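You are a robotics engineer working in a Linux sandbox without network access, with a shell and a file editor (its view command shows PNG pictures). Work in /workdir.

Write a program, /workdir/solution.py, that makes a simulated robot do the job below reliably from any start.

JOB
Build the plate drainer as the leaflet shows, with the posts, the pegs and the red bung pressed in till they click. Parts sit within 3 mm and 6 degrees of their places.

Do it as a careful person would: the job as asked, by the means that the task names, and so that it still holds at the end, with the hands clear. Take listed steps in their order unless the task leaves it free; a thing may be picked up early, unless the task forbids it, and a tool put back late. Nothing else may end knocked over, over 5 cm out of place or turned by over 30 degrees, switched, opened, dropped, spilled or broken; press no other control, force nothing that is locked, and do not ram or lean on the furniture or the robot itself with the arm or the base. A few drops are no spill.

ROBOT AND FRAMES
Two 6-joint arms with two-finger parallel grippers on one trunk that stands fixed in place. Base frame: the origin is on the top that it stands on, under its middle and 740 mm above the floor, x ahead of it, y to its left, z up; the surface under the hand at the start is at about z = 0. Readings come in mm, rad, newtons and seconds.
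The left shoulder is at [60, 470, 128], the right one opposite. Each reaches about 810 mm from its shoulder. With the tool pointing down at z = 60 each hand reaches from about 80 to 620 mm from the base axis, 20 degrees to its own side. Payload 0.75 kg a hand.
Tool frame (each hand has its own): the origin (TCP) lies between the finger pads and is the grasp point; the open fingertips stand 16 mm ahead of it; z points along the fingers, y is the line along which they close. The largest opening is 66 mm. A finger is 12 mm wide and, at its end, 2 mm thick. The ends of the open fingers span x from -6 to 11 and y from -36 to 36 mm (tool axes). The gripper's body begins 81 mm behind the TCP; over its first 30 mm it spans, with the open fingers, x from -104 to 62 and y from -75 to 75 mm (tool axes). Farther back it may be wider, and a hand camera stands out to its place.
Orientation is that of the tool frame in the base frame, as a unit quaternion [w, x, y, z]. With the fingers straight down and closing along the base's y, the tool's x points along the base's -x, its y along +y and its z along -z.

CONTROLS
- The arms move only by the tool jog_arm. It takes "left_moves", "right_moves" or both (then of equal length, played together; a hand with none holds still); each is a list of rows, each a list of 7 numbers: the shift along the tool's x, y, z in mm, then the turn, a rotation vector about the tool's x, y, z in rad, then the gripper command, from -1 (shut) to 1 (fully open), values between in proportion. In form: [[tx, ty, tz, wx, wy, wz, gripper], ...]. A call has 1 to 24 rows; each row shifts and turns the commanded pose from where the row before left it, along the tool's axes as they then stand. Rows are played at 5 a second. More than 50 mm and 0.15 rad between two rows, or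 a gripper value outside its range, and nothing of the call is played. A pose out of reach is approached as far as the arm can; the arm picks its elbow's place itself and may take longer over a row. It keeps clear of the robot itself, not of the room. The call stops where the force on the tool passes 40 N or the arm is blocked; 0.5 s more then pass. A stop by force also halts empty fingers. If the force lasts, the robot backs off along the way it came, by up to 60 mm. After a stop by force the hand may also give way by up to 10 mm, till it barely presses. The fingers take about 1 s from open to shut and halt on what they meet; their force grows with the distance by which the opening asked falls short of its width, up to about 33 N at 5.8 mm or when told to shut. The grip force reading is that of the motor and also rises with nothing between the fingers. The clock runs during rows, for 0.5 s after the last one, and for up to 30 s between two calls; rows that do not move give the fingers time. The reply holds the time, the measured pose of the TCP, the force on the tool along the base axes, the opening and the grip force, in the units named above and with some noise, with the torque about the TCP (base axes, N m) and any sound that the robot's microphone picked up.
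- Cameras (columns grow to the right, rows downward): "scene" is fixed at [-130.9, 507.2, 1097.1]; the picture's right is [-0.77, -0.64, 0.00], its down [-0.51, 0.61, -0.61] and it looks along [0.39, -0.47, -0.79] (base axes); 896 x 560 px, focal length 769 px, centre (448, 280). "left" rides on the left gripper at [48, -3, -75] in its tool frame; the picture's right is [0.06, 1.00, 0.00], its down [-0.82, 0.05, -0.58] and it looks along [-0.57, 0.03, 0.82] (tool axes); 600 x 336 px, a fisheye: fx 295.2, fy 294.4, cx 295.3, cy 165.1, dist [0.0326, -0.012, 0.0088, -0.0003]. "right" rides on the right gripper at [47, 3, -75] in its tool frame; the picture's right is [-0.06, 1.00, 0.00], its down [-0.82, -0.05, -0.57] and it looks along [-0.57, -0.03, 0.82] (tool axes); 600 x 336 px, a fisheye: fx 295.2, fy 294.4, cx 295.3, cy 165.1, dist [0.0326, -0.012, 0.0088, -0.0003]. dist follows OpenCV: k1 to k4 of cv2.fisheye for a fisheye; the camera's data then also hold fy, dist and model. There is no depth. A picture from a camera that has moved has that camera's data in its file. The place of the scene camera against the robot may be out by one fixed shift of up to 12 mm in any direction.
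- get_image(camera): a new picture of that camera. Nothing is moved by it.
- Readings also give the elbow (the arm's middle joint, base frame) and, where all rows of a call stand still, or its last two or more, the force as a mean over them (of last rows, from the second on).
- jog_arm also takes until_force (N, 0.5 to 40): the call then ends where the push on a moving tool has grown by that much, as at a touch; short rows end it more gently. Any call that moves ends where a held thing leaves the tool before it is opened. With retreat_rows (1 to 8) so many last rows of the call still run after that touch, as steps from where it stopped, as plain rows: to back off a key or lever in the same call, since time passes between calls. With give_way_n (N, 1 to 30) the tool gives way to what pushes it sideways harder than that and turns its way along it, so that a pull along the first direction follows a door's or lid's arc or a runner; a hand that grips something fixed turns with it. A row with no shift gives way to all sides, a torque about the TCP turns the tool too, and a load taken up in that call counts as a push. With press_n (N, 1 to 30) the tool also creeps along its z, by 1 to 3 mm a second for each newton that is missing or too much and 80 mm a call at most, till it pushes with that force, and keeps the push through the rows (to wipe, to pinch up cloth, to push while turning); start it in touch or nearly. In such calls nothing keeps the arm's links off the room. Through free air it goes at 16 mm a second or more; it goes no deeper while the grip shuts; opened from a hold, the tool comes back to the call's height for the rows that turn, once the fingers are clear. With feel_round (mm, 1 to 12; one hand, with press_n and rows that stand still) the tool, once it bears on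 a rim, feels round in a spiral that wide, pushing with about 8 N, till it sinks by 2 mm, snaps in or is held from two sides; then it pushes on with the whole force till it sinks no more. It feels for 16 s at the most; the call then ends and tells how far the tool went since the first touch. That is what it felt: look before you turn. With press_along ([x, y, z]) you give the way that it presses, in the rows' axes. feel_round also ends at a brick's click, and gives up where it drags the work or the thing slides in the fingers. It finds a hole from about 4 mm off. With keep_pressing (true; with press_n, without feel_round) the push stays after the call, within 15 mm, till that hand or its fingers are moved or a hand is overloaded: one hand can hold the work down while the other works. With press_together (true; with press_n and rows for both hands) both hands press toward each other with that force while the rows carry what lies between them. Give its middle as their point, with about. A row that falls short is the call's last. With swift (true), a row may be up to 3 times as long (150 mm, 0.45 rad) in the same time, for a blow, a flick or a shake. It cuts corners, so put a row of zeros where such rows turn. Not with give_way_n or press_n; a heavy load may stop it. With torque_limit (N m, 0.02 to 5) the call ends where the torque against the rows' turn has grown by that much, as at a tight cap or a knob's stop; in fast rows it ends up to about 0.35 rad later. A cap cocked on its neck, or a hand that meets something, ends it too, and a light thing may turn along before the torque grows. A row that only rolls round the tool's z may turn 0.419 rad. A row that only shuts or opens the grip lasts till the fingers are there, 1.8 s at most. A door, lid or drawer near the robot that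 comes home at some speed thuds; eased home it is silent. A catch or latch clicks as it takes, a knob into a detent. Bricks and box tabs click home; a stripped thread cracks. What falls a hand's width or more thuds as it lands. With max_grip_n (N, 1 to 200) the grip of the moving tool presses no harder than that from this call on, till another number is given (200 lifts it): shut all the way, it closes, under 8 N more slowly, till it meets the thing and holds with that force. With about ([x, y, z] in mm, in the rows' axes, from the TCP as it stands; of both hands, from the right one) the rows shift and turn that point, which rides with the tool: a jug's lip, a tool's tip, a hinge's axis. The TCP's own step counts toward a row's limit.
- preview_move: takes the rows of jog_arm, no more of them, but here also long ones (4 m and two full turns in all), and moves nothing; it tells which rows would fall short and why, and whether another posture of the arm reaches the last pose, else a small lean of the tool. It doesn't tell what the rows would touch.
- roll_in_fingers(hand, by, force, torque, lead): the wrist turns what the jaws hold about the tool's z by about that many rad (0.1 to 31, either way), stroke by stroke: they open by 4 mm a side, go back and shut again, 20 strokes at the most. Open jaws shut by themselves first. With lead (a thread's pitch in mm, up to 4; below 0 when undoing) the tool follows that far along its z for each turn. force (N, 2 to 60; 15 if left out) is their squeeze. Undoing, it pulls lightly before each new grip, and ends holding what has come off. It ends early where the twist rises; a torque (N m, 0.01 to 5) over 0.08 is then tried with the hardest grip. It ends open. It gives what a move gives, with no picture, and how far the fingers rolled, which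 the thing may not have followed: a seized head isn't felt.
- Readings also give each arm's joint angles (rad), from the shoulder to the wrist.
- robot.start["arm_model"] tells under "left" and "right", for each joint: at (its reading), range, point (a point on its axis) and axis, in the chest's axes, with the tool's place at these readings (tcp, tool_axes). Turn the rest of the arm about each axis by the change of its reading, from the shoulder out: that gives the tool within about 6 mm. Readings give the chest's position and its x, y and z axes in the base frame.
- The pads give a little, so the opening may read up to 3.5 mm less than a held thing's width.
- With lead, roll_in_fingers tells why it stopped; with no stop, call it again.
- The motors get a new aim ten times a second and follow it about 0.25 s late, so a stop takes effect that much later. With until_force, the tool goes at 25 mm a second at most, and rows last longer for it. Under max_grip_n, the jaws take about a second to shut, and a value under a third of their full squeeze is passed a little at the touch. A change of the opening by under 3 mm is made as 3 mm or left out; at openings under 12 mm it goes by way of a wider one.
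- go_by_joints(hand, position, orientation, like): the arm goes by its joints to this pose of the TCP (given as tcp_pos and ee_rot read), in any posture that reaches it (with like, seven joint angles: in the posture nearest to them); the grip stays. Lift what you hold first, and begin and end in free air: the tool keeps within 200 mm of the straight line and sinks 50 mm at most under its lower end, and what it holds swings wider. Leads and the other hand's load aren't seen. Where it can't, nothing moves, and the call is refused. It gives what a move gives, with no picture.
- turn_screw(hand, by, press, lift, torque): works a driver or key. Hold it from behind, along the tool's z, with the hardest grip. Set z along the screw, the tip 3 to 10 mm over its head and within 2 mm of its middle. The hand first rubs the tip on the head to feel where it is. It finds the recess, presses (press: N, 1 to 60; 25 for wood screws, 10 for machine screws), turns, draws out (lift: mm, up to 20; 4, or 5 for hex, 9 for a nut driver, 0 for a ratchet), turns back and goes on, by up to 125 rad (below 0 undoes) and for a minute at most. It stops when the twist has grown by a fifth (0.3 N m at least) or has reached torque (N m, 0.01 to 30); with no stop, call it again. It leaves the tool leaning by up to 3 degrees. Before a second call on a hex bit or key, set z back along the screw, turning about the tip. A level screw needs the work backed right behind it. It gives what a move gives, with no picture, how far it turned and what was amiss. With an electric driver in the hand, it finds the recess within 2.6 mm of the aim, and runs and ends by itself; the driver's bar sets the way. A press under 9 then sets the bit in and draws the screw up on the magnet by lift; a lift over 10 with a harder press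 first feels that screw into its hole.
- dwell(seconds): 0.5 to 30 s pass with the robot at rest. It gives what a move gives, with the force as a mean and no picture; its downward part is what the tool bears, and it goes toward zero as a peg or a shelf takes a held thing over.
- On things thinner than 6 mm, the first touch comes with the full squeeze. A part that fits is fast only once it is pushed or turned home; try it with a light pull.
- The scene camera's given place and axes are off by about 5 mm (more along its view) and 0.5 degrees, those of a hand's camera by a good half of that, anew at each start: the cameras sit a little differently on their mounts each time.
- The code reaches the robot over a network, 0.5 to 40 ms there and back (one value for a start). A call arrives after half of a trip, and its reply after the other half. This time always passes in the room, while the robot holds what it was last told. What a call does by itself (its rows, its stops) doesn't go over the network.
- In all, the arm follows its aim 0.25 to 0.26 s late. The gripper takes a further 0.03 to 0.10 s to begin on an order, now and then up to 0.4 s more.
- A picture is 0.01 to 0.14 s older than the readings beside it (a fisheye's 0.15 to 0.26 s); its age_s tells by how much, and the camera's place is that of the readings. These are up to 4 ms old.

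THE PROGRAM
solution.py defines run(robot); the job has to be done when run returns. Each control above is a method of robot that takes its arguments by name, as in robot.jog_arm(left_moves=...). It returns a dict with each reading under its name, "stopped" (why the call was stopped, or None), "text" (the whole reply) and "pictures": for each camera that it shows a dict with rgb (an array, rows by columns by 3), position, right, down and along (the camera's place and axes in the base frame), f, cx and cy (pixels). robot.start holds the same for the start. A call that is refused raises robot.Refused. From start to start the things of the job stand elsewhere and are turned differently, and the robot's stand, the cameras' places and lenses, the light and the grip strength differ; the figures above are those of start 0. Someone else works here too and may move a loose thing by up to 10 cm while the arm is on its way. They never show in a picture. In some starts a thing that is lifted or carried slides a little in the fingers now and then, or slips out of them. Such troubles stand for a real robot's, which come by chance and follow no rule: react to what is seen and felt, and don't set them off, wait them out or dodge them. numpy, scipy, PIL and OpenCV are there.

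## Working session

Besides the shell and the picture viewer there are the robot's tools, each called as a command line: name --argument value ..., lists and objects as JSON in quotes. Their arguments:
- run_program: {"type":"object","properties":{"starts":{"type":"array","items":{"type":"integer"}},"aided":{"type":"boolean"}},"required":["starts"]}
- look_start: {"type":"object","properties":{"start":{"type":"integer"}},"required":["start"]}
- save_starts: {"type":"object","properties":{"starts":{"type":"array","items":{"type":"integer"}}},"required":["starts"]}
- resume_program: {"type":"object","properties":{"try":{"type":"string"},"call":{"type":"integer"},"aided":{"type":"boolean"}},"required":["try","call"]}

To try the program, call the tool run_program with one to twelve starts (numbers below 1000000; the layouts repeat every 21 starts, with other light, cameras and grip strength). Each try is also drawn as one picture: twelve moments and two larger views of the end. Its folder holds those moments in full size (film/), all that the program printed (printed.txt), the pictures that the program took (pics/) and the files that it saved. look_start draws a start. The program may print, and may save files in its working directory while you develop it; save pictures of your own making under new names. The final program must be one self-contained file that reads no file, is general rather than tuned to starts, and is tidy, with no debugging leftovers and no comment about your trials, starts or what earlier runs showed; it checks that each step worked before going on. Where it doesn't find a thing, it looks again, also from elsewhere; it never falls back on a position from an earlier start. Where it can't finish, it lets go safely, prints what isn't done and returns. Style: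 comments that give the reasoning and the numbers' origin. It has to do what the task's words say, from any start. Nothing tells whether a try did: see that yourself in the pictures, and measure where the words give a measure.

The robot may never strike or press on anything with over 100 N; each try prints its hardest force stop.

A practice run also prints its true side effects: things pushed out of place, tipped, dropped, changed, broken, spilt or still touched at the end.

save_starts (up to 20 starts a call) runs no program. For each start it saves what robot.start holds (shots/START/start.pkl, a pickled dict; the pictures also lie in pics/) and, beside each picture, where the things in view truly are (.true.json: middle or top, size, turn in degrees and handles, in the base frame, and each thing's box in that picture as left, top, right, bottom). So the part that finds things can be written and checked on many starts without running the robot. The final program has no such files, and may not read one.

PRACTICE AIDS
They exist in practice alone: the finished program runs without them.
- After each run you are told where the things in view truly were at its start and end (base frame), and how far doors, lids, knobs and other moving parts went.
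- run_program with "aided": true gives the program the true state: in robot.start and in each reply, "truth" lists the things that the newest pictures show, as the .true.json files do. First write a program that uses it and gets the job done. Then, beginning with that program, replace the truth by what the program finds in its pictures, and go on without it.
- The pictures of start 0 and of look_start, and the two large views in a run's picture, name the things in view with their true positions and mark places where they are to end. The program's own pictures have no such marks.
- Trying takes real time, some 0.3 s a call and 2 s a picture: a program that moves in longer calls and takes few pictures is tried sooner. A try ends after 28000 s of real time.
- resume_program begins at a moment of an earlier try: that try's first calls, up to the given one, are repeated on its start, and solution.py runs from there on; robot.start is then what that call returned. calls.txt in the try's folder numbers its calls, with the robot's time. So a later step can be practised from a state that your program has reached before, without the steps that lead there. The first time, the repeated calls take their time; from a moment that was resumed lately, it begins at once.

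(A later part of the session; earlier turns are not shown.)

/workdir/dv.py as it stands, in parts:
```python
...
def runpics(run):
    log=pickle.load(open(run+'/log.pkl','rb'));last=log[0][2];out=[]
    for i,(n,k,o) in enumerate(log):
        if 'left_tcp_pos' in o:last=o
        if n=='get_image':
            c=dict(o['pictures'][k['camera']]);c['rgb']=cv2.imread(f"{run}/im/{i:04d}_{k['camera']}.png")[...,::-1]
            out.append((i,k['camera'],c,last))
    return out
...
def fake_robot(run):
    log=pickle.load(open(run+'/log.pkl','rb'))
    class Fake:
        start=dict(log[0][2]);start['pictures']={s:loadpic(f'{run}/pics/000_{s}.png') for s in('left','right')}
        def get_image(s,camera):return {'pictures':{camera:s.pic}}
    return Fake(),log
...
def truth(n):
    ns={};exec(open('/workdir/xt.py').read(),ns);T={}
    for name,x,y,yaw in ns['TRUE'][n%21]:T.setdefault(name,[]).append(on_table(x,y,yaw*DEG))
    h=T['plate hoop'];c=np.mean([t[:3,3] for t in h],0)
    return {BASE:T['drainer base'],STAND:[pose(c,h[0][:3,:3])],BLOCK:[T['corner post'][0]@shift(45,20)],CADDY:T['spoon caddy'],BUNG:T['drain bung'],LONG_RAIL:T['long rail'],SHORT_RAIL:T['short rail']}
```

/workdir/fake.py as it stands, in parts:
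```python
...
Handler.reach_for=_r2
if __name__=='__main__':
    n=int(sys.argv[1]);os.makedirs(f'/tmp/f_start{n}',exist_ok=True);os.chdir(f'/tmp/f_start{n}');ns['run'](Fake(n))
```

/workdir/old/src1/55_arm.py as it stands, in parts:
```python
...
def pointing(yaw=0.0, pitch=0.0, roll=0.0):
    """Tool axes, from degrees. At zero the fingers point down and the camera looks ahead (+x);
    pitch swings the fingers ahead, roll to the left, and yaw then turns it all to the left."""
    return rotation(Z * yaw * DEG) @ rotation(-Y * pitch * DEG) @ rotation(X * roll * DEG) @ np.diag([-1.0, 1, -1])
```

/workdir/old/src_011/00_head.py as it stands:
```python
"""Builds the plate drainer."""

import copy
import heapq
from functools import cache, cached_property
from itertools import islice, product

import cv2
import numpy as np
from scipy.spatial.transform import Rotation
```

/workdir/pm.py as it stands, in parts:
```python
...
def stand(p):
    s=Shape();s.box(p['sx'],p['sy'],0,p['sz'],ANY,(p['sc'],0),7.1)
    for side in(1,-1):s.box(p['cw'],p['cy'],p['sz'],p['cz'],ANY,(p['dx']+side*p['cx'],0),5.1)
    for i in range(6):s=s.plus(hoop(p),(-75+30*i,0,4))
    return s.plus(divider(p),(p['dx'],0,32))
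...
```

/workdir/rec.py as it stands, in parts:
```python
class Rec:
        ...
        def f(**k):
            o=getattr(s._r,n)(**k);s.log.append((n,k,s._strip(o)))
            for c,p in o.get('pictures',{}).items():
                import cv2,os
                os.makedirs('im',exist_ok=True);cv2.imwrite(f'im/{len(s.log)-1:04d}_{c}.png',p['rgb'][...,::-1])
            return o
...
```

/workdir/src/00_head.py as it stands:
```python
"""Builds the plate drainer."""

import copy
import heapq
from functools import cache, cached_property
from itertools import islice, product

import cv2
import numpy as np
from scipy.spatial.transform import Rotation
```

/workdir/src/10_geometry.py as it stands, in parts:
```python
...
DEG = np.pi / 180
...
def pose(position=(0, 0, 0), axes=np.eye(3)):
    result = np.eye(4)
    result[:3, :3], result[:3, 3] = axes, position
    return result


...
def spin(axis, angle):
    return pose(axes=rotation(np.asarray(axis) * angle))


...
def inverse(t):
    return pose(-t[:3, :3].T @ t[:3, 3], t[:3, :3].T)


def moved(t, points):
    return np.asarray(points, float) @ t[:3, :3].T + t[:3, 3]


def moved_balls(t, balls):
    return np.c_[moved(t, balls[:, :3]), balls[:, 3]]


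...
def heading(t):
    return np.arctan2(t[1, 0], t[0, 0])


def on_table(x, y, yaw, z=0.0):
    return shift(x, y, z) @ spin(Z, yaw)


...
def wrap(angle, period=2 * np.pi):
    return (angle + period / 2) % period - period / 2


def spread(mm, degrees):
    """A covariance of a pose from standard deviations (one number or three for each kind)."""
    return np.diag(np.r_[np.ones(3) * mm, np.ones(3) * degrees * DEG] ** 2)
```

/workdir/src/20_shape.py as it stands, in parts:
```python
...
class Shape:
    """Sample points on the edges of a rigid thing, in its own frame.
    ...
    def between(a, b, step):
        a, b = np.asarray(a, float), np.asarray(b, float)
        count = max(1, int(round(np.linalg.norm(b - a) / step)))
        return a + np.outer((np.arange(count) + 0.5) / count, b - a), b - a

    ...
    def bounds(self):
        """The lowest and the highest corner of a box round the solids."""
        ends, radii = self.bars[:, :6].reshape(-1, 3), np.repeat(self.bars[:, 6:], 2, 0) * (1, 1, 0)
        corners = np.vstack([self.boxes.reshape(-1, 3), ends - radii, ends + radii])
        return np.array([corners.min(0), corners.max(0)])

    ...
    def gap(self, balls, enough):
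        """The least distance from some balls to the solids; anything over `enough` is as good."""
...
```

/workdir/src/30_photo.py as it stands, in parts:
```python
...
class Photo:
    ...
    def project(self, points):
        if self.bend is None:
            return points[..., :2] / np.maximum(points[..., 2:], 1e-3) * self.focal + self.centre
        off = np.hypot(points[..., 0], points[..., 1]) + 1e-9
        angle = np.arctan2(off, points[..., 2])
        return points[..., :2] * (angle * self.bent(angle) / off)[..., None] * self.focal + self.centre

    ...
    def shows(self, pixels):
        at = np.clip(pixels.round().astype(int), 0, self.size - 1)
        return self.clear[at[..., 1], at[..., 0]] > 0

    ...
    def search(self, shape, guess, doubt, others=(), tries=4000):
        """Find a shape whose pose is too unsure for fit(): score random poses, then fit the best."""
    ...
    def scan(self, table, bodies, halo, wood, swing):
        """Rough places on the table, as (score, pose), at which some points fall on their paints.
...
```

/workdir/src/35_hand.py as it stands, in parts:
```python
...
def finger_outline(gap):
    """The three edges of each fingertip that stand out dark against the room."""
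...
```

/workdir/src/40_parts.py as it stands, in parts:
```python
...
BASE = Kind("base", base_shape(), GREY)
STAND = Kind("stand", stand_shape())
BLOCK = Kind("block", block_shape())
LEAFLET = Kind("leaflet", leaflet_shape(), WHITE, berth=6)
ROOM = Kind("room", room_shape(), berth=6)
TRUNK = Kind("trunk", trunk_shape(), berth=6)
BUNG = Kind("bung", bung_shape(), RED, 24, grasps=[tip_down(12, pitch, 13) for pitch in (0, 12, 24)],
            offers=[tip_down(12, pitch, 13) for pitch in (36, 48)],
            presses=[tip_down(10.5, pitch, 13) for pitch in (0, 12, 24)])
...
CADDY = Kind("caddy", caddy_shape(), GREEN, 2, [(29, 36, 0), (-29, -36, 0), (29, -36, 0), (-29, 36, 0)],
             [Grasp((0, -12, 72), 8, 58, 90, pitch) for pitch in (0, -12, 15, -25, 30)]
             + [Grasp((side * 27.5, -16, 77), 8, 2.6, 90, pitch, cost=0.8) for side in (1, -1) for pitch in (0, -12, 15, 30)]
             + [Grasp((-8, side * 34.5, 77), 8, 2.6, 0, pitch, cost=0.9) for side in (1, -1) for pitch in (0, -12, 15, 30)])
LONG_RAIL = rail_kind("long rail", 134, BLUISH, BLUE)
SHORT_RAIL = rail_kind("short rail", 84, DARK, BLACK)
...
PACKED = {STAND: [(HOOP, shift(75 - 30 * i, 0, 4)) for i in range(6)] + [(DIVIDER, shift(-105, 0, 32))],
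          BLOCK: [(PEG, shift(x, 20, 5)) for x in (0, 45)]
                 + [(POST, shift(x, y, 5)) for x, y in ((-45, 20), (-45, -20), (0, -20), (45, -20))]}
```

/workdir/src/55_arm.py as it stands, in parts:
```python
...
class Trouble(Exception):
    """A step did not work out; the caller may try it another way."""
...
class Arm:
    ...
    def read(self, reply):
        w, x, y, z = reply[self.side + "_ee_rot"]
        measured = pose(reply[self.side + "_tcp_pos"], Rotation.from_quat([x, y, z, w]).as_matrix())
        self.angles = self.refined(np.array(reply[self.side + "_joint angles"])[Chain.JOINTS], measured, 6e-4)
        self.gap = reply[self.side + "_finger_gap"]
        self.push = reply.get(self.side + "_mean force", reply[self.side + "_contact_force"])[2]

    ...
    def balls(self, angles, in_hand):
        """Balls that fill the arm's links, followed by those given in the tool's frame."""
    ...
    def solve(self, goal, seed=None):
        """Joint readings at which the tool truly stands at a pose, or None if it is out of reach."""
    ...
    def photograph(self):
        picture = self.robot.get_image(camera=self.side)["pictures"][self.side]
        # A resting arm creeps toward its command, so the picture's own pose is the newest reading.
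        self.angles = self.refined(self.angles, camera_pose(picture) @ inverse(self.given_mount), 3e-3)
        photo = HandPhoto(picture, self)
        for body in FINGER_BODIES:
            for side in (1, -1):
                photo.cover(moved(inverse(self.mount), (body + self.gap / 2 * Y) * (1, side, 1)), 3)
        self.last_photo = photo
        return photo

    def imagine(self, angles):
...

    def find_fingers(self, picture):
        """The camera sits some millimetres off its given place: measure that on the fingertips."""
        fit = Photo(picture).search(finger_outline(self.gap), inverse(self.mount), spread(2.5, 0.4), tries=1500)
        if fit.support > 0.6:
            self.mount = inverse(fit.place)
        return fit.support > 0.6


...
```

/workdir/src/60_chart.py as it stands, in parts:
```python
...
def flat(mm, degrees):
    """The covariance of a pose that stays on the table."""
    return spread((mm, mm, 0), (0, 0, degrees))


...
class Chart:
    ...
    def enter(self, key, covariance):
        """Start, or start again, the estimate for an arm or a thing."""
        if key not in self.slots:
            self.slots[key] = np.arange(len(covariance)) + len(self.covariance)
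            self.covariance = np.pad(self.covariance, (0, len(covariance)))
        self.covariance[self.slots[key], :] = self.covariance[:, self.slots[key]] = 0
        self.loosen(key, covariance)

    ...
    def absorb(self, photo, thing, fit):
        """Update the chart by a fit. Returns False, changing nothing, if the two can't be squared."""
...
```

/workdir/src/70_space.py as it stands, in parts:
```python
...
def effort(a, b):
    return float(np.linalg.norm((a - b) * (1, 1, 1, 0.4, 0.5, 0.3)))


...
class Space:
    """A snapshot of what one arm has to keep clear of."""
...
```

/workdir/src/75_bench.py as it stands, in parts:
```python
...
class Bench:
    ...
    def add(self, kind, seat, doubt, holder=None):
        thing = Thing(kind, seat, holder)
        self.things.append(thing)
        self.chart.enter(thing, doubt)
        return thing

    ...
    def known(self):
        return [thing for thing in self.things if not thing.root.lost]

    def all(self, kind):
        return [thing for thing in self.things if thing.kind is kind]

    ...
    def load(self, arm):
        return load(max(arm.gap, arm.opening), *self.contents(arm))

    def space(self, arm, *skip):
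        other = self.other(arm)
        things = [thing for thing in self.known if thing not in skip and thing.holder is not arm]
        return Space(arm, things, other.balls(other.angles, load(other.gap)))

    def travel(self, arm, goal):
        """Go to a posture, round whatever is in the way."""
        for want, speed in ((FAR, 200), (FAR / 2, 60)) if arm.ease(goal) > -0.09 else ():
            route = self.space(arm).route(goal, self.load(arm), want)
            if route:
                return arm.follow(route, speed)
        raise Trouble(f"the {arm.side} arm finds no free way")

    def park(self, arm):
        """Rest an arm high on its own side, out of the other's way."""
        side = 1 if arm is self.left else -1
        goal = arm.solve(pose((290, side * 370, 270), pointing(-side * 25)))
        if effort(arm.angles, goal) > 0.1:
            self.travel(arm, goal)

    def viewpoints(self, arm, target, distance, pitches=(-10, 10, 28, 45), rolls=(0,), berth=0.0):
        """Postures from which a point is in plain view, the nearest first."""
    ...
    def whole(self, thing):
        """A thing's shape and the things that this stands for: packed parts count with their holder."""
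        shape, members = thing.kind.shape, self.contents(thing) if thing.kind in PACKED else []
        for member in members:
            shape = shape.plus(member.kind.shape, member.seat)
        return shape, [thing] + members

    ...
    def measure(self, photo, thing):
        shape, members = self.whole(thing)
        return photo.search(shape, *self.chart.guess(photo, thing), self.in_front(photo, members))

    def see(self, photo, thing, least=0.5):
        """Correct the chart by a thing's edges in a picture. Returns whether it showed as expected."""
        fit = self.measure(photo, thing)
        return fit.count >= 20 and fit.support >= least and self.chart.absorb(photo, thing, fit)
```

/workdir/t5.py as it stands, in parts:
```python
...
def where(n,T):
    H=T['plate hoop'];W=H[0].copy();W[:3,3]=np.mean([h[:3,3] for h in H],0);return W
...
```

```bash
cd /workdir && cat > src/77_survey.py <<'E'
# ---------------------------------------------------------------------------------------------
# The survey: finding the things, the walls and the arms' errors.
# ---------------------------------------------------------------------------------------------

class Surveyor(Bench):
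    # High over the table and between the shoulders, where nothing that stands on it can be met:
    # the tool's position, then its yaw and pitch. Together they show all that the arms can reach.
    OVERVIEWS = {"right": [((200, -240, 290), (10, -22)), ((270, -240, 310), (5, -3)), ((330, -250, 340), (0, 13)),
                           ((290, -330, 320), (-75, 5)), ((250, -130, 300), (70, 0))],
                 "left": [((200, 160, 270), (-10, -20)), ((260, 150, 290), (-5, -2)), ((320, 150, 320), (0, 14)),
                          ((290, 260, 310), (60, 8)), ((260, 100, 300), (-75, 5))]}

    def overview(self, swing=0.0):
        photos = []
        for arm in self.right, self.left:
            self.park(self.other(arm))
            for position, (yaw, pitch) in self.OVERVIEWS[arm.side]:
                with suppress(Trouble):
                    self.travel(arm, arm.solve(pose(position, pointing(yaw + swing, pitch))))
                    photos.append(arm.photograph())
        return photos

    def close_up(self, arm, point, distance, unlike=(), rolls=(0,)):
        """A picture of a point from a posture unlike some earlier pictures', or None."""
        self.park(self.other(arm))
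        fresh = (angles for angles in self.viewpoints(arm, point, distance, rolls=rolls)
                 if all(photo.arm is not arm or np.linalg.norm((angles - photo.angles) * (1, 1, 1, 1, 1, 0.5)) > 0.75
                        for photo in unlike))
        for angles in islice(fresh, 3):
            with suppress(Trouble):
                self.travel(arm, angles)
                return arm.photograph()
        return None

    def arm_by(self, point):
        """The arm whose shoulder is nearer."""
        return self.left if point[1] > 0 else self.right

    def sightings(self, thing, photos):
        """Where the paints of a thing, or of what it holds, suggest that it stands: (photo, pose)."""
        shape, members = self.whole(thing)
        bodies, (low, high) = {}, shape.bounds + [[-12], [12]]
        for member in members:
            if member.kind.paint:
                points = moved(inverse(thing.place) @ member.place, member.kind.painted)
                bodies[member.kind.paint] = np.vstack([bodies.get(member.kind.paint, points[:0]), points])
        corners = np.array([(low[0], low[1], 0), (high[0], low[1], 0), (high[0], high[1], 0), (low[0], high[1], 0)])
        halo = np.vstack([Shape.between(a, b, sum(high[:2] - low[:2]) / 14)[0] for a, b in zip(corners, np.roll(corners, 1, 0))])
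        swing = 0.25 if thing.kind is LEAFLET else np.pi       # a leaflet faces its reader
        found = [(score, photo, place) for photo in photos
                 for score, place in photo.scan(inverse(photo.camera), bodies, halo, photo.arm.wood, swing)]
        found = sorted((f for f in found if f[0] > 0.1 and self.vacant(thing, f[2])), key=lambda f: -f[0])
        return [f[1:] for f in found[:8]]

    def vacant(self, thing, place):
        """Whether a thing could stand at a place, going by the others known."""
        middle = np.array([[*moved(place, thing.kind.shape.bounds.mean(0))[:2], 3, 0]])
        return all(other.kind.shape.gap(moved_balls(inverse(other.place), middle), 9) > 8
                   for other in self.known if other.root is not thing)

    def find(self, thing, photos):
        """Look for a thing anywhere on the table in some pictures, and chart it."""
        def put(place, mm, degrees):
            thing.seat = on_table(*place[:2, 3], heading(place))
            self.chart.enter(thing, flat(mm, degrees))

        def merit_in_all(candidate):
            put(candidate[1].camera @ candidate[0].place, 3, 1.5)
            return sum(self.measure(photo, thing).merit for photo in photos)

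        candidates = []
        for photo, place in self.sightings(thing, photos):
            # Paint alone doesn't tell which way round these stand.
            for turn in {BASE: (0, 180), BLOCK: (0, 180), CADDY: (0, 30, 60, 90, 120, 150)}.get(thing.kind, (0,)):
                put(place @ spin(Z, turn * DEG), 8, 10 if thing.kind is CADDY else 5)
                fit = self.measure(photo, thing)
                if fit.support > 0.5 and fit.count >= 20:
                    candidates.append((fit, photo))
        candidates = sorted(candidates, key=lambda candidate: -candidate[0].merit)[:5]
        for fit, photo in sorted(candidates, key=merit_in_all, reverse=True):
            put(photo.camera @ fit.place, 100, 30)
            if self.chart.absorb(photo, thing, fit):
                for other in photos:
                    if other is not photo:
                        self.see(other, thing)
                thing.lost = False
                return True
        return False

    def find_room(self, photos):
        """The table ends where its wood gives way to the paler walls along a whole line."""
        xs, ys = np.arange(180, 1000, 3.0), np.arange(400, -900, -3.0)
        grid, blueness = np.dstack(np.meshgrid(xs, ys, 0, indexing="ij")), np.full((len(xs), len(ys)), np.nan)
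        for photo in photos:
            seen = moved(inverse(photo.camera), grid)
            pixels = photo.project(seen).astype(np.float32)
            tint = cv2.remap(photo.tints[..., 0], pixels, None, cv2.INTER_LINEAR) - photo.arm.wood[0]
            # A spot that looks like wood from anywhere is wood; from elsewhere it may be hidden.
            blueness = np.fmin(blueness, np.where(photo.shows(pixels) & (np.linalg.norm(seen, axis=2) < 750), tint, np.nan))

        def edge(lines, places):
            level = np.array([np.nanpercentile(line, 12) if np.isfinite(line).sum() > 40 else np.nan
                              for line in np.clip(lines, -0.03, 0.2)])
            steps = [level[i + 2:i + 12].min() - level[i - 8:i - 1].max() for i in range(8, len(level) - 12)]
            return places[8 + np.nanargmax(steps)]

        beyond_arm = ys < self.right.chain.points[0, 1]
        right = edge(blueness.T[beyond_arm], ys[beyond_arm])
        room = self.add(ROOM, on_table(edge(blueness[:, ys > right], xs), right, 0), flat(5, 1.5))
        for photo in photos:
            self.see(photo, room, 0.3)

    def expect(self, kind):
        """Chart a thing that has yet to be found, with what comes packed in it."""
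        thing = self.add(kind, np.eye(4), flat(100, 30))
        thing.lost = True
        for part, seat in PACKED.get(kind, ()):
            self.add(part, seat, spread(0.2, 0.3), thing)
        return thing

    def hunt(self, thing, last=None):
        """Look for a thing that is lost: round its last place, if it had one, then everywhere."""
        thing.lost, photos = True, []
        spots = [np.array([x, y, 0.0]) for x in (140, 340, 540) for y in range(-500, 400, 200)]
        if last is not None:
            spots = [last] * 3 + sorted(spots, key=lambda spot: np.linalg.norm(spot - last))
        for spot in spots:
            photo = self.close_up(self.arm_by(spot), spot, 330, [p for p in photos if spot is last])
            photos += [photo] * (photo is not None)
            if photo and self.find(thing, [photo]) and self.confirm(thing, [photo]):
                return
            thing.lost = True
        raise Trouble(f"the {thing.kind.name} can't be found")

    def confirm(self, thing, unlike=()):
        """Check from close by that a thing is where the chart has it, and what it seemed."""
        photos, middle = list(unlike), moved(thing.place, self.whole(thing)[0].bounds.mean(0))
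        for distance in (240, 300):
            photo = self.close_up(self.arm_by(middle), middle, distance, photos)
            if photo and self.see(photo, thing, 0.55):
                return True
            photos += [photo] * (photo is not None)
        return False

    def calibrate(self, base):
        """Pictures of the base from varied postures pin down the errors of each arm."""
        for arm, further in (self.left, 40), (self.right, 0):
            photos = []
            for x, distance in (0, 290), (-40, 260), (40, 300), (0, 240):
                point = moved(base.place, (x if arm is self.right else -60, 0, 16))
                photo = self.close_up(arm, point, distance + further, photos, rolls=(-22, 0, 22))
                if photo and self.see(photo, base):
                    photos.append(photo)

    def survey(self):
        for arm in self.arms:
            arm.find_fingers()
        base = self.expect(BASE)
        for swing in (0, 20, -20):
            photos = self.overview(swing)
            if self.find(base, photos):
                break
        else:
            raise Trouble("the base can't be found")
        self.find_room(photos)
        for kind in (LEAFLET, LEAFLET, STAND, BLOCK, CADDY, BUNG, LONG_RAIL, LONG_RAIL, SHORT_RAIL, SHORT_RAIL):
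            self.find(self.expect(kind), photos)
        self.calibrate(base)
        for thing in self.things:
            if thing.holder is None and thing.kind not in (TRUNK, ROOM, LEAFLET, BASE) and (thing.lost or not self.confirm(thing)):
                with suppress(Trouble):
                    self.hunt(thing, None if thing.lost else thing.place[:3, 3])
        return base


E
python3 - <<'E'
p='/workdir/src/00_head.py';s=open(p).read()
s=s.replace('import heapq\n','import heapq\nfrom contextlib import suppress\n')
open(p,'w').write(s)
p='/workdir/src/55_arm.py';s=open(p).read()
s=s.replace('''        self.last_photo = photo
        return photo
''','''        if self.wood is None:
            # An arm's first picture is mostly table, and nearly all the rest is bluer than that.
            tints = photo.tints[photo.clear > 0]
            blueness = np.percentile(tints[:, 0], 25)
            self.wood = blueness, np.median(tints[abs(tints[:, 0] - blueness) < 0.05, 1])
        self.last_photo = photo
        return photo
''')
s=s.replace('''    def find_fingers(self, picture):
        """The camera sits some millimetres off its given place: measure that on the fingertips."""
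        fit = Photo(picture).search(finger_outline(self.gap), inverse(self.mount), spread(2.5, 0.4), tries=1500)
        if fit.support > 0.6:
            self.mount = inverse(fit.place)
        return fit.support > 0.6
''','''    def find_fingers(self):
        """The camera sits some millimetres off its given place: measure that on the fingertips."""
        photo = Photo(self.robot.start["pictures"][self.side])
        fit = photo.search(finger_outline(self.gap), inverse(self.mount), spread(2.5, 0.4), tries=1500)
        if fit.support > 0.6:
            self.mount = inverse(fit.place)
''')
open(p,'w').write(s)
p='/workdir/src/75_bench.py';s=open(p).read()
s=s.replace('''    def space(self, arm, *skip):
        other = self.other(arm)
        things = [thing for thing in self.known if thing not in skip and thing.holder is not arm]
        return Space(arm, things, other.balls(other.angles, load(other.gap)))
''','''    def space(self, arm, *skip, other_angles=None):
        other = self.other(arm)
        things = [thing for thing in self.known if thing not in skip and thing.holder is not arm]
        return Space(arm, things, other.balls(other.angles if other_angles is None else other_angles, load(other.gap)))
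''')
s=s.replace('''    def park(self, arm):
        """Rest an arm high on its own side, out of the other's way."""
        side = 1 if arm is self.left else -1
        goal = arm.solve(pose((290, side * 370, 270), pointing(-side * 25)))
        if effort(arm.angles, goal) > 0.1:
            self.travel(arm, goal)
''','''    def parking(self, arm):
        """A posture high on an arm's own side, out of the other's way."""
        side = 1 if arm is self.left else -1
        return arm.solve(pose((290, side * 370, 270), pointing(-side * 25)))

    def park(self, arm):
        if effort(arm.angles, self.parking(arm)) > 0.1:
            self.travel(arm, self.parking(arm))
''')
open(p,'w').write(s)
E
cat > t10.py <<'E'
from dv import *
def offline(run,keep=(0,1,2,4,5,6,7,8,10,11)):
    rob,log=fake_robot(run);B=Surveyor(rob);P=[]
    for a in B.arms:a.find_fingers()
    for k,(i,cam,c,o) in enumerate(runpics(run)):
        if k not in keep:continue
        for a in B.arms:a.read(o)
        rob.pic=c;P.append(getattr(B,cam).photograph());P[-1].number=i
    return B,P
if __name__=='__main__':
  for run in sys.argv[1:]:
    t0=time.time();B,P=offline(run);T=truth(int(run.split('start')[1]))
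    B.find(B.expect(BASE),P);B.find_room(P)
    for kind in (LEAFLET, LEAFLET, STAND, BLOCK, CADDY, BUNG, LONG_RAIL, LONG_RAIL, SHORT_RAIL, SHORT_RAIL):B.find(B.expect(kind), P)
    g=T[BASE][0]@inverse(B.all(BASE)[0].place);out=[]
    for t in B.things[1:]:
        if t.holder:continue
        p=g@t.place if t.kind is not BASE else t.place
        if t.kind in T:
            q=min(T[t.kind],key=lambda q:np.linalg.norm(q[:3,3]-p[:3,3]));e=np.r_[p[:2,3]-q[:2,3],0 if t.kind is BUNG else wrap(heading(p)-heading(q),2*np.pi/len(t.kind.turns))/DEG]
            if abs(e).max()<4.5 and not t.lost:continue
        else:e=np.r_[p[:2,3],heading(p)/DEG]
        out.append(f"{t.kind.name.split()[0]}{' MISSING' if t.lost else ''} "+','.join(f'{v:.0f}' for v in e))
    print(run[-2:],f'{time.time()-t0:.0f}s',' | '.join(out),flush=True)
E
export OMP_NUM_THREADS=1 OPENBLAS_NUM_THREADS=1; python3 t10.py runs/012_start{22,25,27,30,31} > /tmp/a.txt 2>&1 & python3 t10.py runs/012_start{32,35,36,37,39} 2>&1 | tail -20; wait; cat /tmp/a.txt | tail
```

```text
Still running in the background as job /tmp/bash_jobs.1000/9805e8eee64c (pid 4421).
```

```bash
cd /workdir; cat /tmp/bash_jobs.1000/9805e8eee64c/rc; tail -40 /tmp/bash_jobs.1000/9805e8eee64c/stdout; tail -5 /tmp/bash_jobs.1000/9805e8eee64c/stderr; tail -40 /tmp/a.txt; ps aux | grep python | head; wc -l src/*
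```

```text
22 186s base 6,-5,0 | room 742,-637,-0 | leaflet 546,466,-0 | leaflet 544,-230,-0
25 179s room 746,-587,0 | leaflet 544,-170,1 | leaflet 537,516,1
27 149s base 7,2,0 | room 741,-584,-0 | leaflet 535,-179,2 | leaflet 543,514,-0
agent     4561  0.0  0.0   4320  2660 ?        S    14:33   0:00 grep python
   12 src/00_head.py
   95 src/10_geometry.py
  182 src/20_shape.py
  255 src/30_photo.py
   40 src/35_hand.py
  255 src/40_parts.py
  309 src/55_arm.py
   98 src/60_chart.py
  133 src/70_space.py
   95 src/75_bench.py
  175 src/77_survey.py
  223 src/80_handling.py
 1872 totalcat: /tmp/bash_jobs.1000/9805e8eee64c/rc: No such file or directory
```

```bash
cd /workdir; cat src/00_head* src/10_geometry* src/20_shape*
```

```text
"""Builds the plate drainer."""

import copy
import heapq
from contextlib import suppress
from functools import cache, cached_property
from itertools import islice, product

import cv2
import numpy as np
from scipy.spatial.transform import Rotation

# ---------------------------------------------------------------------------------------------
# Geometry. Lengths are in mm, angles in rad; a pose is a 4 x 4 matrix.
# ---------------------------------------------------------------------------------------------

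X, Y, Z = np.eye(3)
DEG = np.pi / 180


def unit(v):
    v = np.asarray(v, float)
    return v / np.maximum(np.linalg.norm(v, axis=-1, keepdims=True), 1e-12)


def dots(a, b):
    return np.einsum("...i,...i->...", a, b)


def rotation(vector):
    return cv2.Rodrigues(np.array(vector, float))[0]


def rotation_vector(matrix):
    return Rotation.from_matrix(matrix).as_rotvec()


def pose(position=(0, 0, 0), axes=np.eye(3)):
    result = np.eye(4)
    result[:3, :3], result[:3, 3] = axes, position
    return result


def shift(x=0.0, y=0.0, z=0.0):
    return pose((x, y, z))


def spin(axis, angle):
    return pose(axes=rotation(np.asarray(axis) * angle))


def nudge(six):
    """The pose given by a shift and a rotation vector."""
    return pose(six[:3], rotation(six[3:]))


def six_of(t):
    return np.r_[t[:3, 3], rotation_vector(t[:3, :3])]


def inverse(t):
    return pose(-t[:3, :3].T @ t[:3, 3], t[:3, :3].T)


def moved(t, points):
    return np.asarray(points, float) @ t[:3, :3].T + t[:3, 3]


def moved_balls(t, balls):
    return np.c_[moved(t, balls[:, :3]), balls[:, 3]]


def carry(t):
    """The matrix that restates a small nudge made in frame t in the frame that t is given in."""
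    result = np.zeros((6, 6))
    result[:3, :3] = result[3:, 3:] = t[:3, :3]
    result[:3, 3:] = np.cross(t[:3, 3], t[:3, :3].T).T
    return result


def heading(t):
    return np.arctan2(t[1, 0], t[0, 0])


def on_table(x, y, yaw, z=0.0):
    return shift(x, y, z) @ spin(Z, yaw)


def pointing(yaw=0.0, pitch=0.0, roll=0.0):
    """Tool axes, from degrees. At zero the fingers point down and the camera looks ahead (+x);
    pitch swings the fingers ahead, roll to the left, and yaw then turns it all to the left."""
    return rotation(Z * yaw * DEG) @ rotation(-Y * pitch * DEG) @ rotation(X * roll * DEG) @ np.diag([-1.0, 1, -1])


def tilt(t):
    return np.arccos(np.clip(t[2, 2], -1, 1))


def wrap(angle, period=2 * np.pi):
    return (angle + period / 2) % period - period / 2


def spread(mm, degrees):
    """A covariance of a pose from standard deviations (one number or three for each kind)."""
    return np.diag(np.r_[np.ones(3) * mm, np.ones(3) * degrees * DEG] ** 2)


# ---------------------------------------------------------------------------------------------
# Shapes: the edges of a thing that a camera can follow, and the solids that hide other edges.
# ---------------------------------------------------------------------------------------------

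# A cue weighs red, green and blue so that the thing comes out higher than what lies behind it.
ANY, BRIGHT, DARK, BLUISH, PALE, REDDISH, GREENISH, TEALISH, YELLOWISH = range(9)
CUES = unit([(0, 0, 0), (1, 1, 1), (-1, -1, -1), (-1, 0, 1), (-0.25, 0, 1), (2, -1.5, -0.5), (-1.4, 2, -0.6),
             (-2, 1, 1), (0.7, 1.3, -2)])


class Shape:
    """Sample points on the edges of a rigid thing, in its own frame.

    A sharp edge has a tangent and the normals of its two faces. The outline of a round bar is
    kept as a point on the axis with a signed radius, since it moves with the viewpoint.
    """

    def __init__(self):
        self.samples = np.zeros((0, 14))    # point, tangent, two normals, radius, cue
        self.bars = np.zeros((0, 7))        # solid cylinders: two ends, radius
        self.boxes = np.zeros((0, 6))       # solid boxes: lowest and highest corner

    def add(self, points, tangent, face_a, face_b, radius, cue):
        rows = np.zeros((len(points), 14))
        rows[:, :3], rows[:, 3:6] = points, unit(tangent)
        rows[:, 6:9], rows[:, 9:12] = unit(face_a), unit(face_b)
        rows[:, 12], rows[:, 13] = radius, cue
        self.samples = np.vstack([self.samples, rows])

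    @staticmethod
    def between(a, b, step):
        a, b = np.asarray(a, float), np.asarray(b, float)
        count = max(1, int(round(np.linalg.norm(b - a) / step)))
        return a + np.outer((np.arange(count) + 0.5) / count, b - a), b - a

    def line(self, a, b, face_a, face_b, cue, step=5.0):
        self.add(*self.between(a, b, step), face_a, face_b, 0, cue)

    def outline(self, a, b, radius, cue, step=4.0):
        for sign in (1, -1):
            self.add(*self.between(a, b, step), Z, Z, sign * radius, cue)

    def ring(self, centre, radius, face_a, face_b, cue, count=16, keep=None):
        """A level circle; the faces' normals are given as (outward, upward)."""
        angles = (np.arange(count) + 0.5) * 2 * np.pi / count
        out = np.c_[np.cos(angles), np.sin(angles), np.zeros(count)]
        if keep is not None:
            out = out[keep(out)]
        self.add(np.asarray(centre) + radius * out, np.cross(Z, out), face_a[0] * out + face_a[1] * Z,
                 face_b[0] * out + face_b[1] * Z, 0, cue)

    def frame(self, half_x, half_y, z, face, sign, cue, centre=(0, 0), step=5.0):
        """A level rectangle between a face with normal `face` and walls that look out or in."""
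        middle = np.r_[centre, z]
        for out, along, far, long in ((X, Y, half_x, half_y), (Y, X, half_y, half_x)):
            for side in (1, -1):
                at = middle + side * far * out
                self.line(at - (long - 1) * along, at + (long - 1) * along, face, sign * side * out, cue, step)

    def upright_edges(self, half_x, half_y, low, high, cue, centre=(0, 0)):
        for a in (1, -1):
            for b in (1, -1):
                foot = np.r_[centre, 0] + (a * half_x, b * half_y, 0)
                self.line(foot + low * Z, foot + high * Z, a * X, b * Y, cue)

    def box(self, half_x, half_y, low, high, cue, centre=(0, 0), step=5.0):
        self.frame(half_x, half_y, high, Z, 1, cue, centre, step)
        self.frame(half_x, half_y, low, -Z, 1, cue, centre, step)
        self.upright_edges(half_x, half_y, low + 1, high - 1, cue, centre)
        self.solid_box(np.r_[centre, low] - (half_x, half_y, 0), np.r_[centre, high] + (half_x, half_y, 0))

    def drum(self, radius, low, high, cue, ends=(1, 1), step=4.0):
        """An upright cylinder; `ends` tells whether its lower and upper rims are free edges."""
        self.outline((low + 0.5) * Z, (high - 0.5) * Z, radius, cue, step)
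        for z, way, free in ((low, -1, ends[0]), (high, 1, ends[1])):
            if free:
                self.ring(z * Z, radius, (0, way), (1, 0), cue, 20 if radius > 5 else 12)
        self.solid_bar(low * Z, high * Z, radius)

    def solid_bar(self, a, b, radius):
        self.bars = np.vstack([self.bars, np.r_[a, b, radius]])

    def solid_box(self, low, high):
        self.boxes = np.vstack([self.boxes, np.r_[low, high]])

    def solid_walls(self, half_x, half_y, thick, top, centre=(0, 0)):
        x, y = centre
        for side in (1, -1):
            xs = sorted((x + side * half_x, x + side * (half_x - thick)))
            ys = sorted((y + side * half_y, y + side * (half_y - thick)))
            self.solid_box((xs[0], y - half_y, 0), (xs[1], y + half_y, top))
            self.solid_box((x - half_x, ys[0], 0), (x + half_x, ys[1], top))

    def plus(self, other, place):
        """This shape with another one added, which may be turned by right angles only."""
        samples, bars, result = other.samples.copy(), other.bars.copy(), Shape()
        samples[:, :3] = moved(place, samples[:, :3])
        for i in (3, 6, 9):
            samples[:, i:i + 3] = samples[:, i:i + 3] @ place[:3, :3].T
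        bars[:, :3], bars[:, 3:6] = moved(place, bars[:, :3]), moved(place, bars[:, 3:6])
        corners = np.sort(moved(place, other.boxes.reshape(-1, 2, 3)), axis=1)
        result.samples, result.bars = np.vstack([self.samples, samples]), np.vstack([self.bars, bars])
        result.boxes = np.vstack([self.boxes, corners.reshape(-1, 6)])
        return result

    @cached_property
    def bounds(self):
        """The lowest and the highest corner of a box round the solids."""
        ends, radii = self.bars[:, :6].reshape(-1, 3), np.repeat(self.bars[:, 6:], 2, 0) * (1, 1, 0)
        corners = np.vstack([self.boxes.reshape(-1, 3), ends - radii, ends + radii])
        return np.array([corners.min(0), corners.max(0)])

    @cached_property
    def balls(self):
        """Balls (x, y, z, radius) along the edges, about 8 mm apart, to stand for a carried thing."""
        balls = np.c_[self.samples[:, :3], abs(self.samples[:, 12]) + 1e-3]
        balls = balls[np.argsort(-balls[:, 3])]
        return balls[np.unique(np.round(balls[:, :3] / 8), axis=0, return_index=True)[1]]

    def gap(self, balls, enough):
        """The least distance from some balls to the solids; anything over `enough` is as good."""
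        outside = np.maximum(np.maximum(self.bounds[0] - balls[:, :3], balls[:, :3] - self.bounds[1]), 0)
        balls = balls[np.sqrt(dots(outside, outside)) - balls[:, 3] < enough]
        if not len(balls):
            return enough
        centres = balls[:, None, :3]
        outside = np.maximum(np.maximum(self.boxes[:, :3] - centres, centres - self.boxes[:, 3:]), 0)
        axis, off = self.bars[:, 3:6] - self.bars[:, :3], centres - (self.bars[:, 3:6] + self.bars[:, :3]) / 2
        along = dots(off, unit(axis))
        beside = np.sqrt(np.maximum(dots(off, off) - along ** 2, 0)) - self.bars[:, 6]
        beyond = abs(along) - np.linalg.norm(axis, axis=1) / 2
        gaps = np.hstack([np.sqrt(dots(outside, outside)), np.hypot(np.maximum(beside, 0), np.maximum(beyond, 0))])
        return min(enough, (gaps - balls[:, 3:]).min())

    def facing(self, eye):
        """The edges turned to an eye: points, tangents, a way to the side the cue favours, cues
        and the samples' numbers."""
        point, tangent, face_a, face_b = (self.samples[:, i:i + 3].copy() for i in (0, 3, 6, 9))
        radius, cue = self.samples[:, 12], self.samples[:, 13].astype(int)
        sight = unit(eye - point)
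        to_a, to_b = dots(face_a, sight), dots(face_b, sight)
        side = -(face_a + face_b)
        keep = np.maximum(to_a, to_b) > 0.12
        # Where both faces show, the one that looks upward is the brighter: the light is overhead.
        crease = np.minimum(to_a, to_b) > 0.05
        rise = face_a[:, 2] - face_b[:, 2]
        side[crease] = (np.sign(rise + 1e-6)[:, None] * (face_a - face_b))[crease]
        round_ = radius != 0
        cue = np.where(crease & ~round_, np.where(abs(rise) > 0.4, BRIGHT, ANY), cue)
        across = np.cross(tangent, sight)
        out = unit(across) * np.sign(radius)[:, None]
        point += out * abs(radius)[:, None]
        side[round_] = -out[round_]
        keep = np.where(round_, True, keep) & (np.linalg.norm(across, axis=1) > 0.07)
        return point[keep], tangent[keep], side[keep], cue[keep], np.flatnonzero(keep)

    def hides(self, eye, points, grow, slack):
        """Which points lie more than `slack` behind one of the solids, grown by `grow`."""
        length = np.linalg.norm(points - eye, axis=1)[:, None]
        ray = (points - eye) / length
        hidden = np.zeros(len(points), bool)
        with np.errstate(divide="ignore", invalid="ignore"):
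            if len(self.boxes):
                a = (self.boxes[:, :3] - grow - eye) / ray[:, None]
                b = (self.boxes[:, 3:] + grow - eye) / ray[:, None]
                enter, leave = np.minimum(a, b).max(2), np.maximum(a, b).min(2)
                hidden |= ((enter < leave) & (leave > 0) & (enter < length - slack)).any(1)
            if len(self.bars):
                axis = self.bars[:, 3:6] - self.bars[:, :3]
                long = np.linalg.norm(axis, axis=1)
                axis, start = axis / long[:, None], eye - self.bars[:, :3]
                climb, height = ray @ axis.T, dots(start, axis)
                square, mixed = 1 - climb ** 2, ray @ start.T - climb * height
                rest = dots(start, start) - height ** 2 - (self.bars[:, 6] + grow) ** 2
                root = np.sqrt(mixed ** 2 - square * rest)
                a, b = (-grow - height) / climb, (long + grow - height) / climb
                enter = np.maximum((-mixed - root) / square, np.minimum(a, b))
                leave = np.minimum((-mixed + root) / square, np.maximum(a, b))
                hidden |= ((enter < leave) & (leave > 0) & (enter < length - slack)).any(1)
        return hidden
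```

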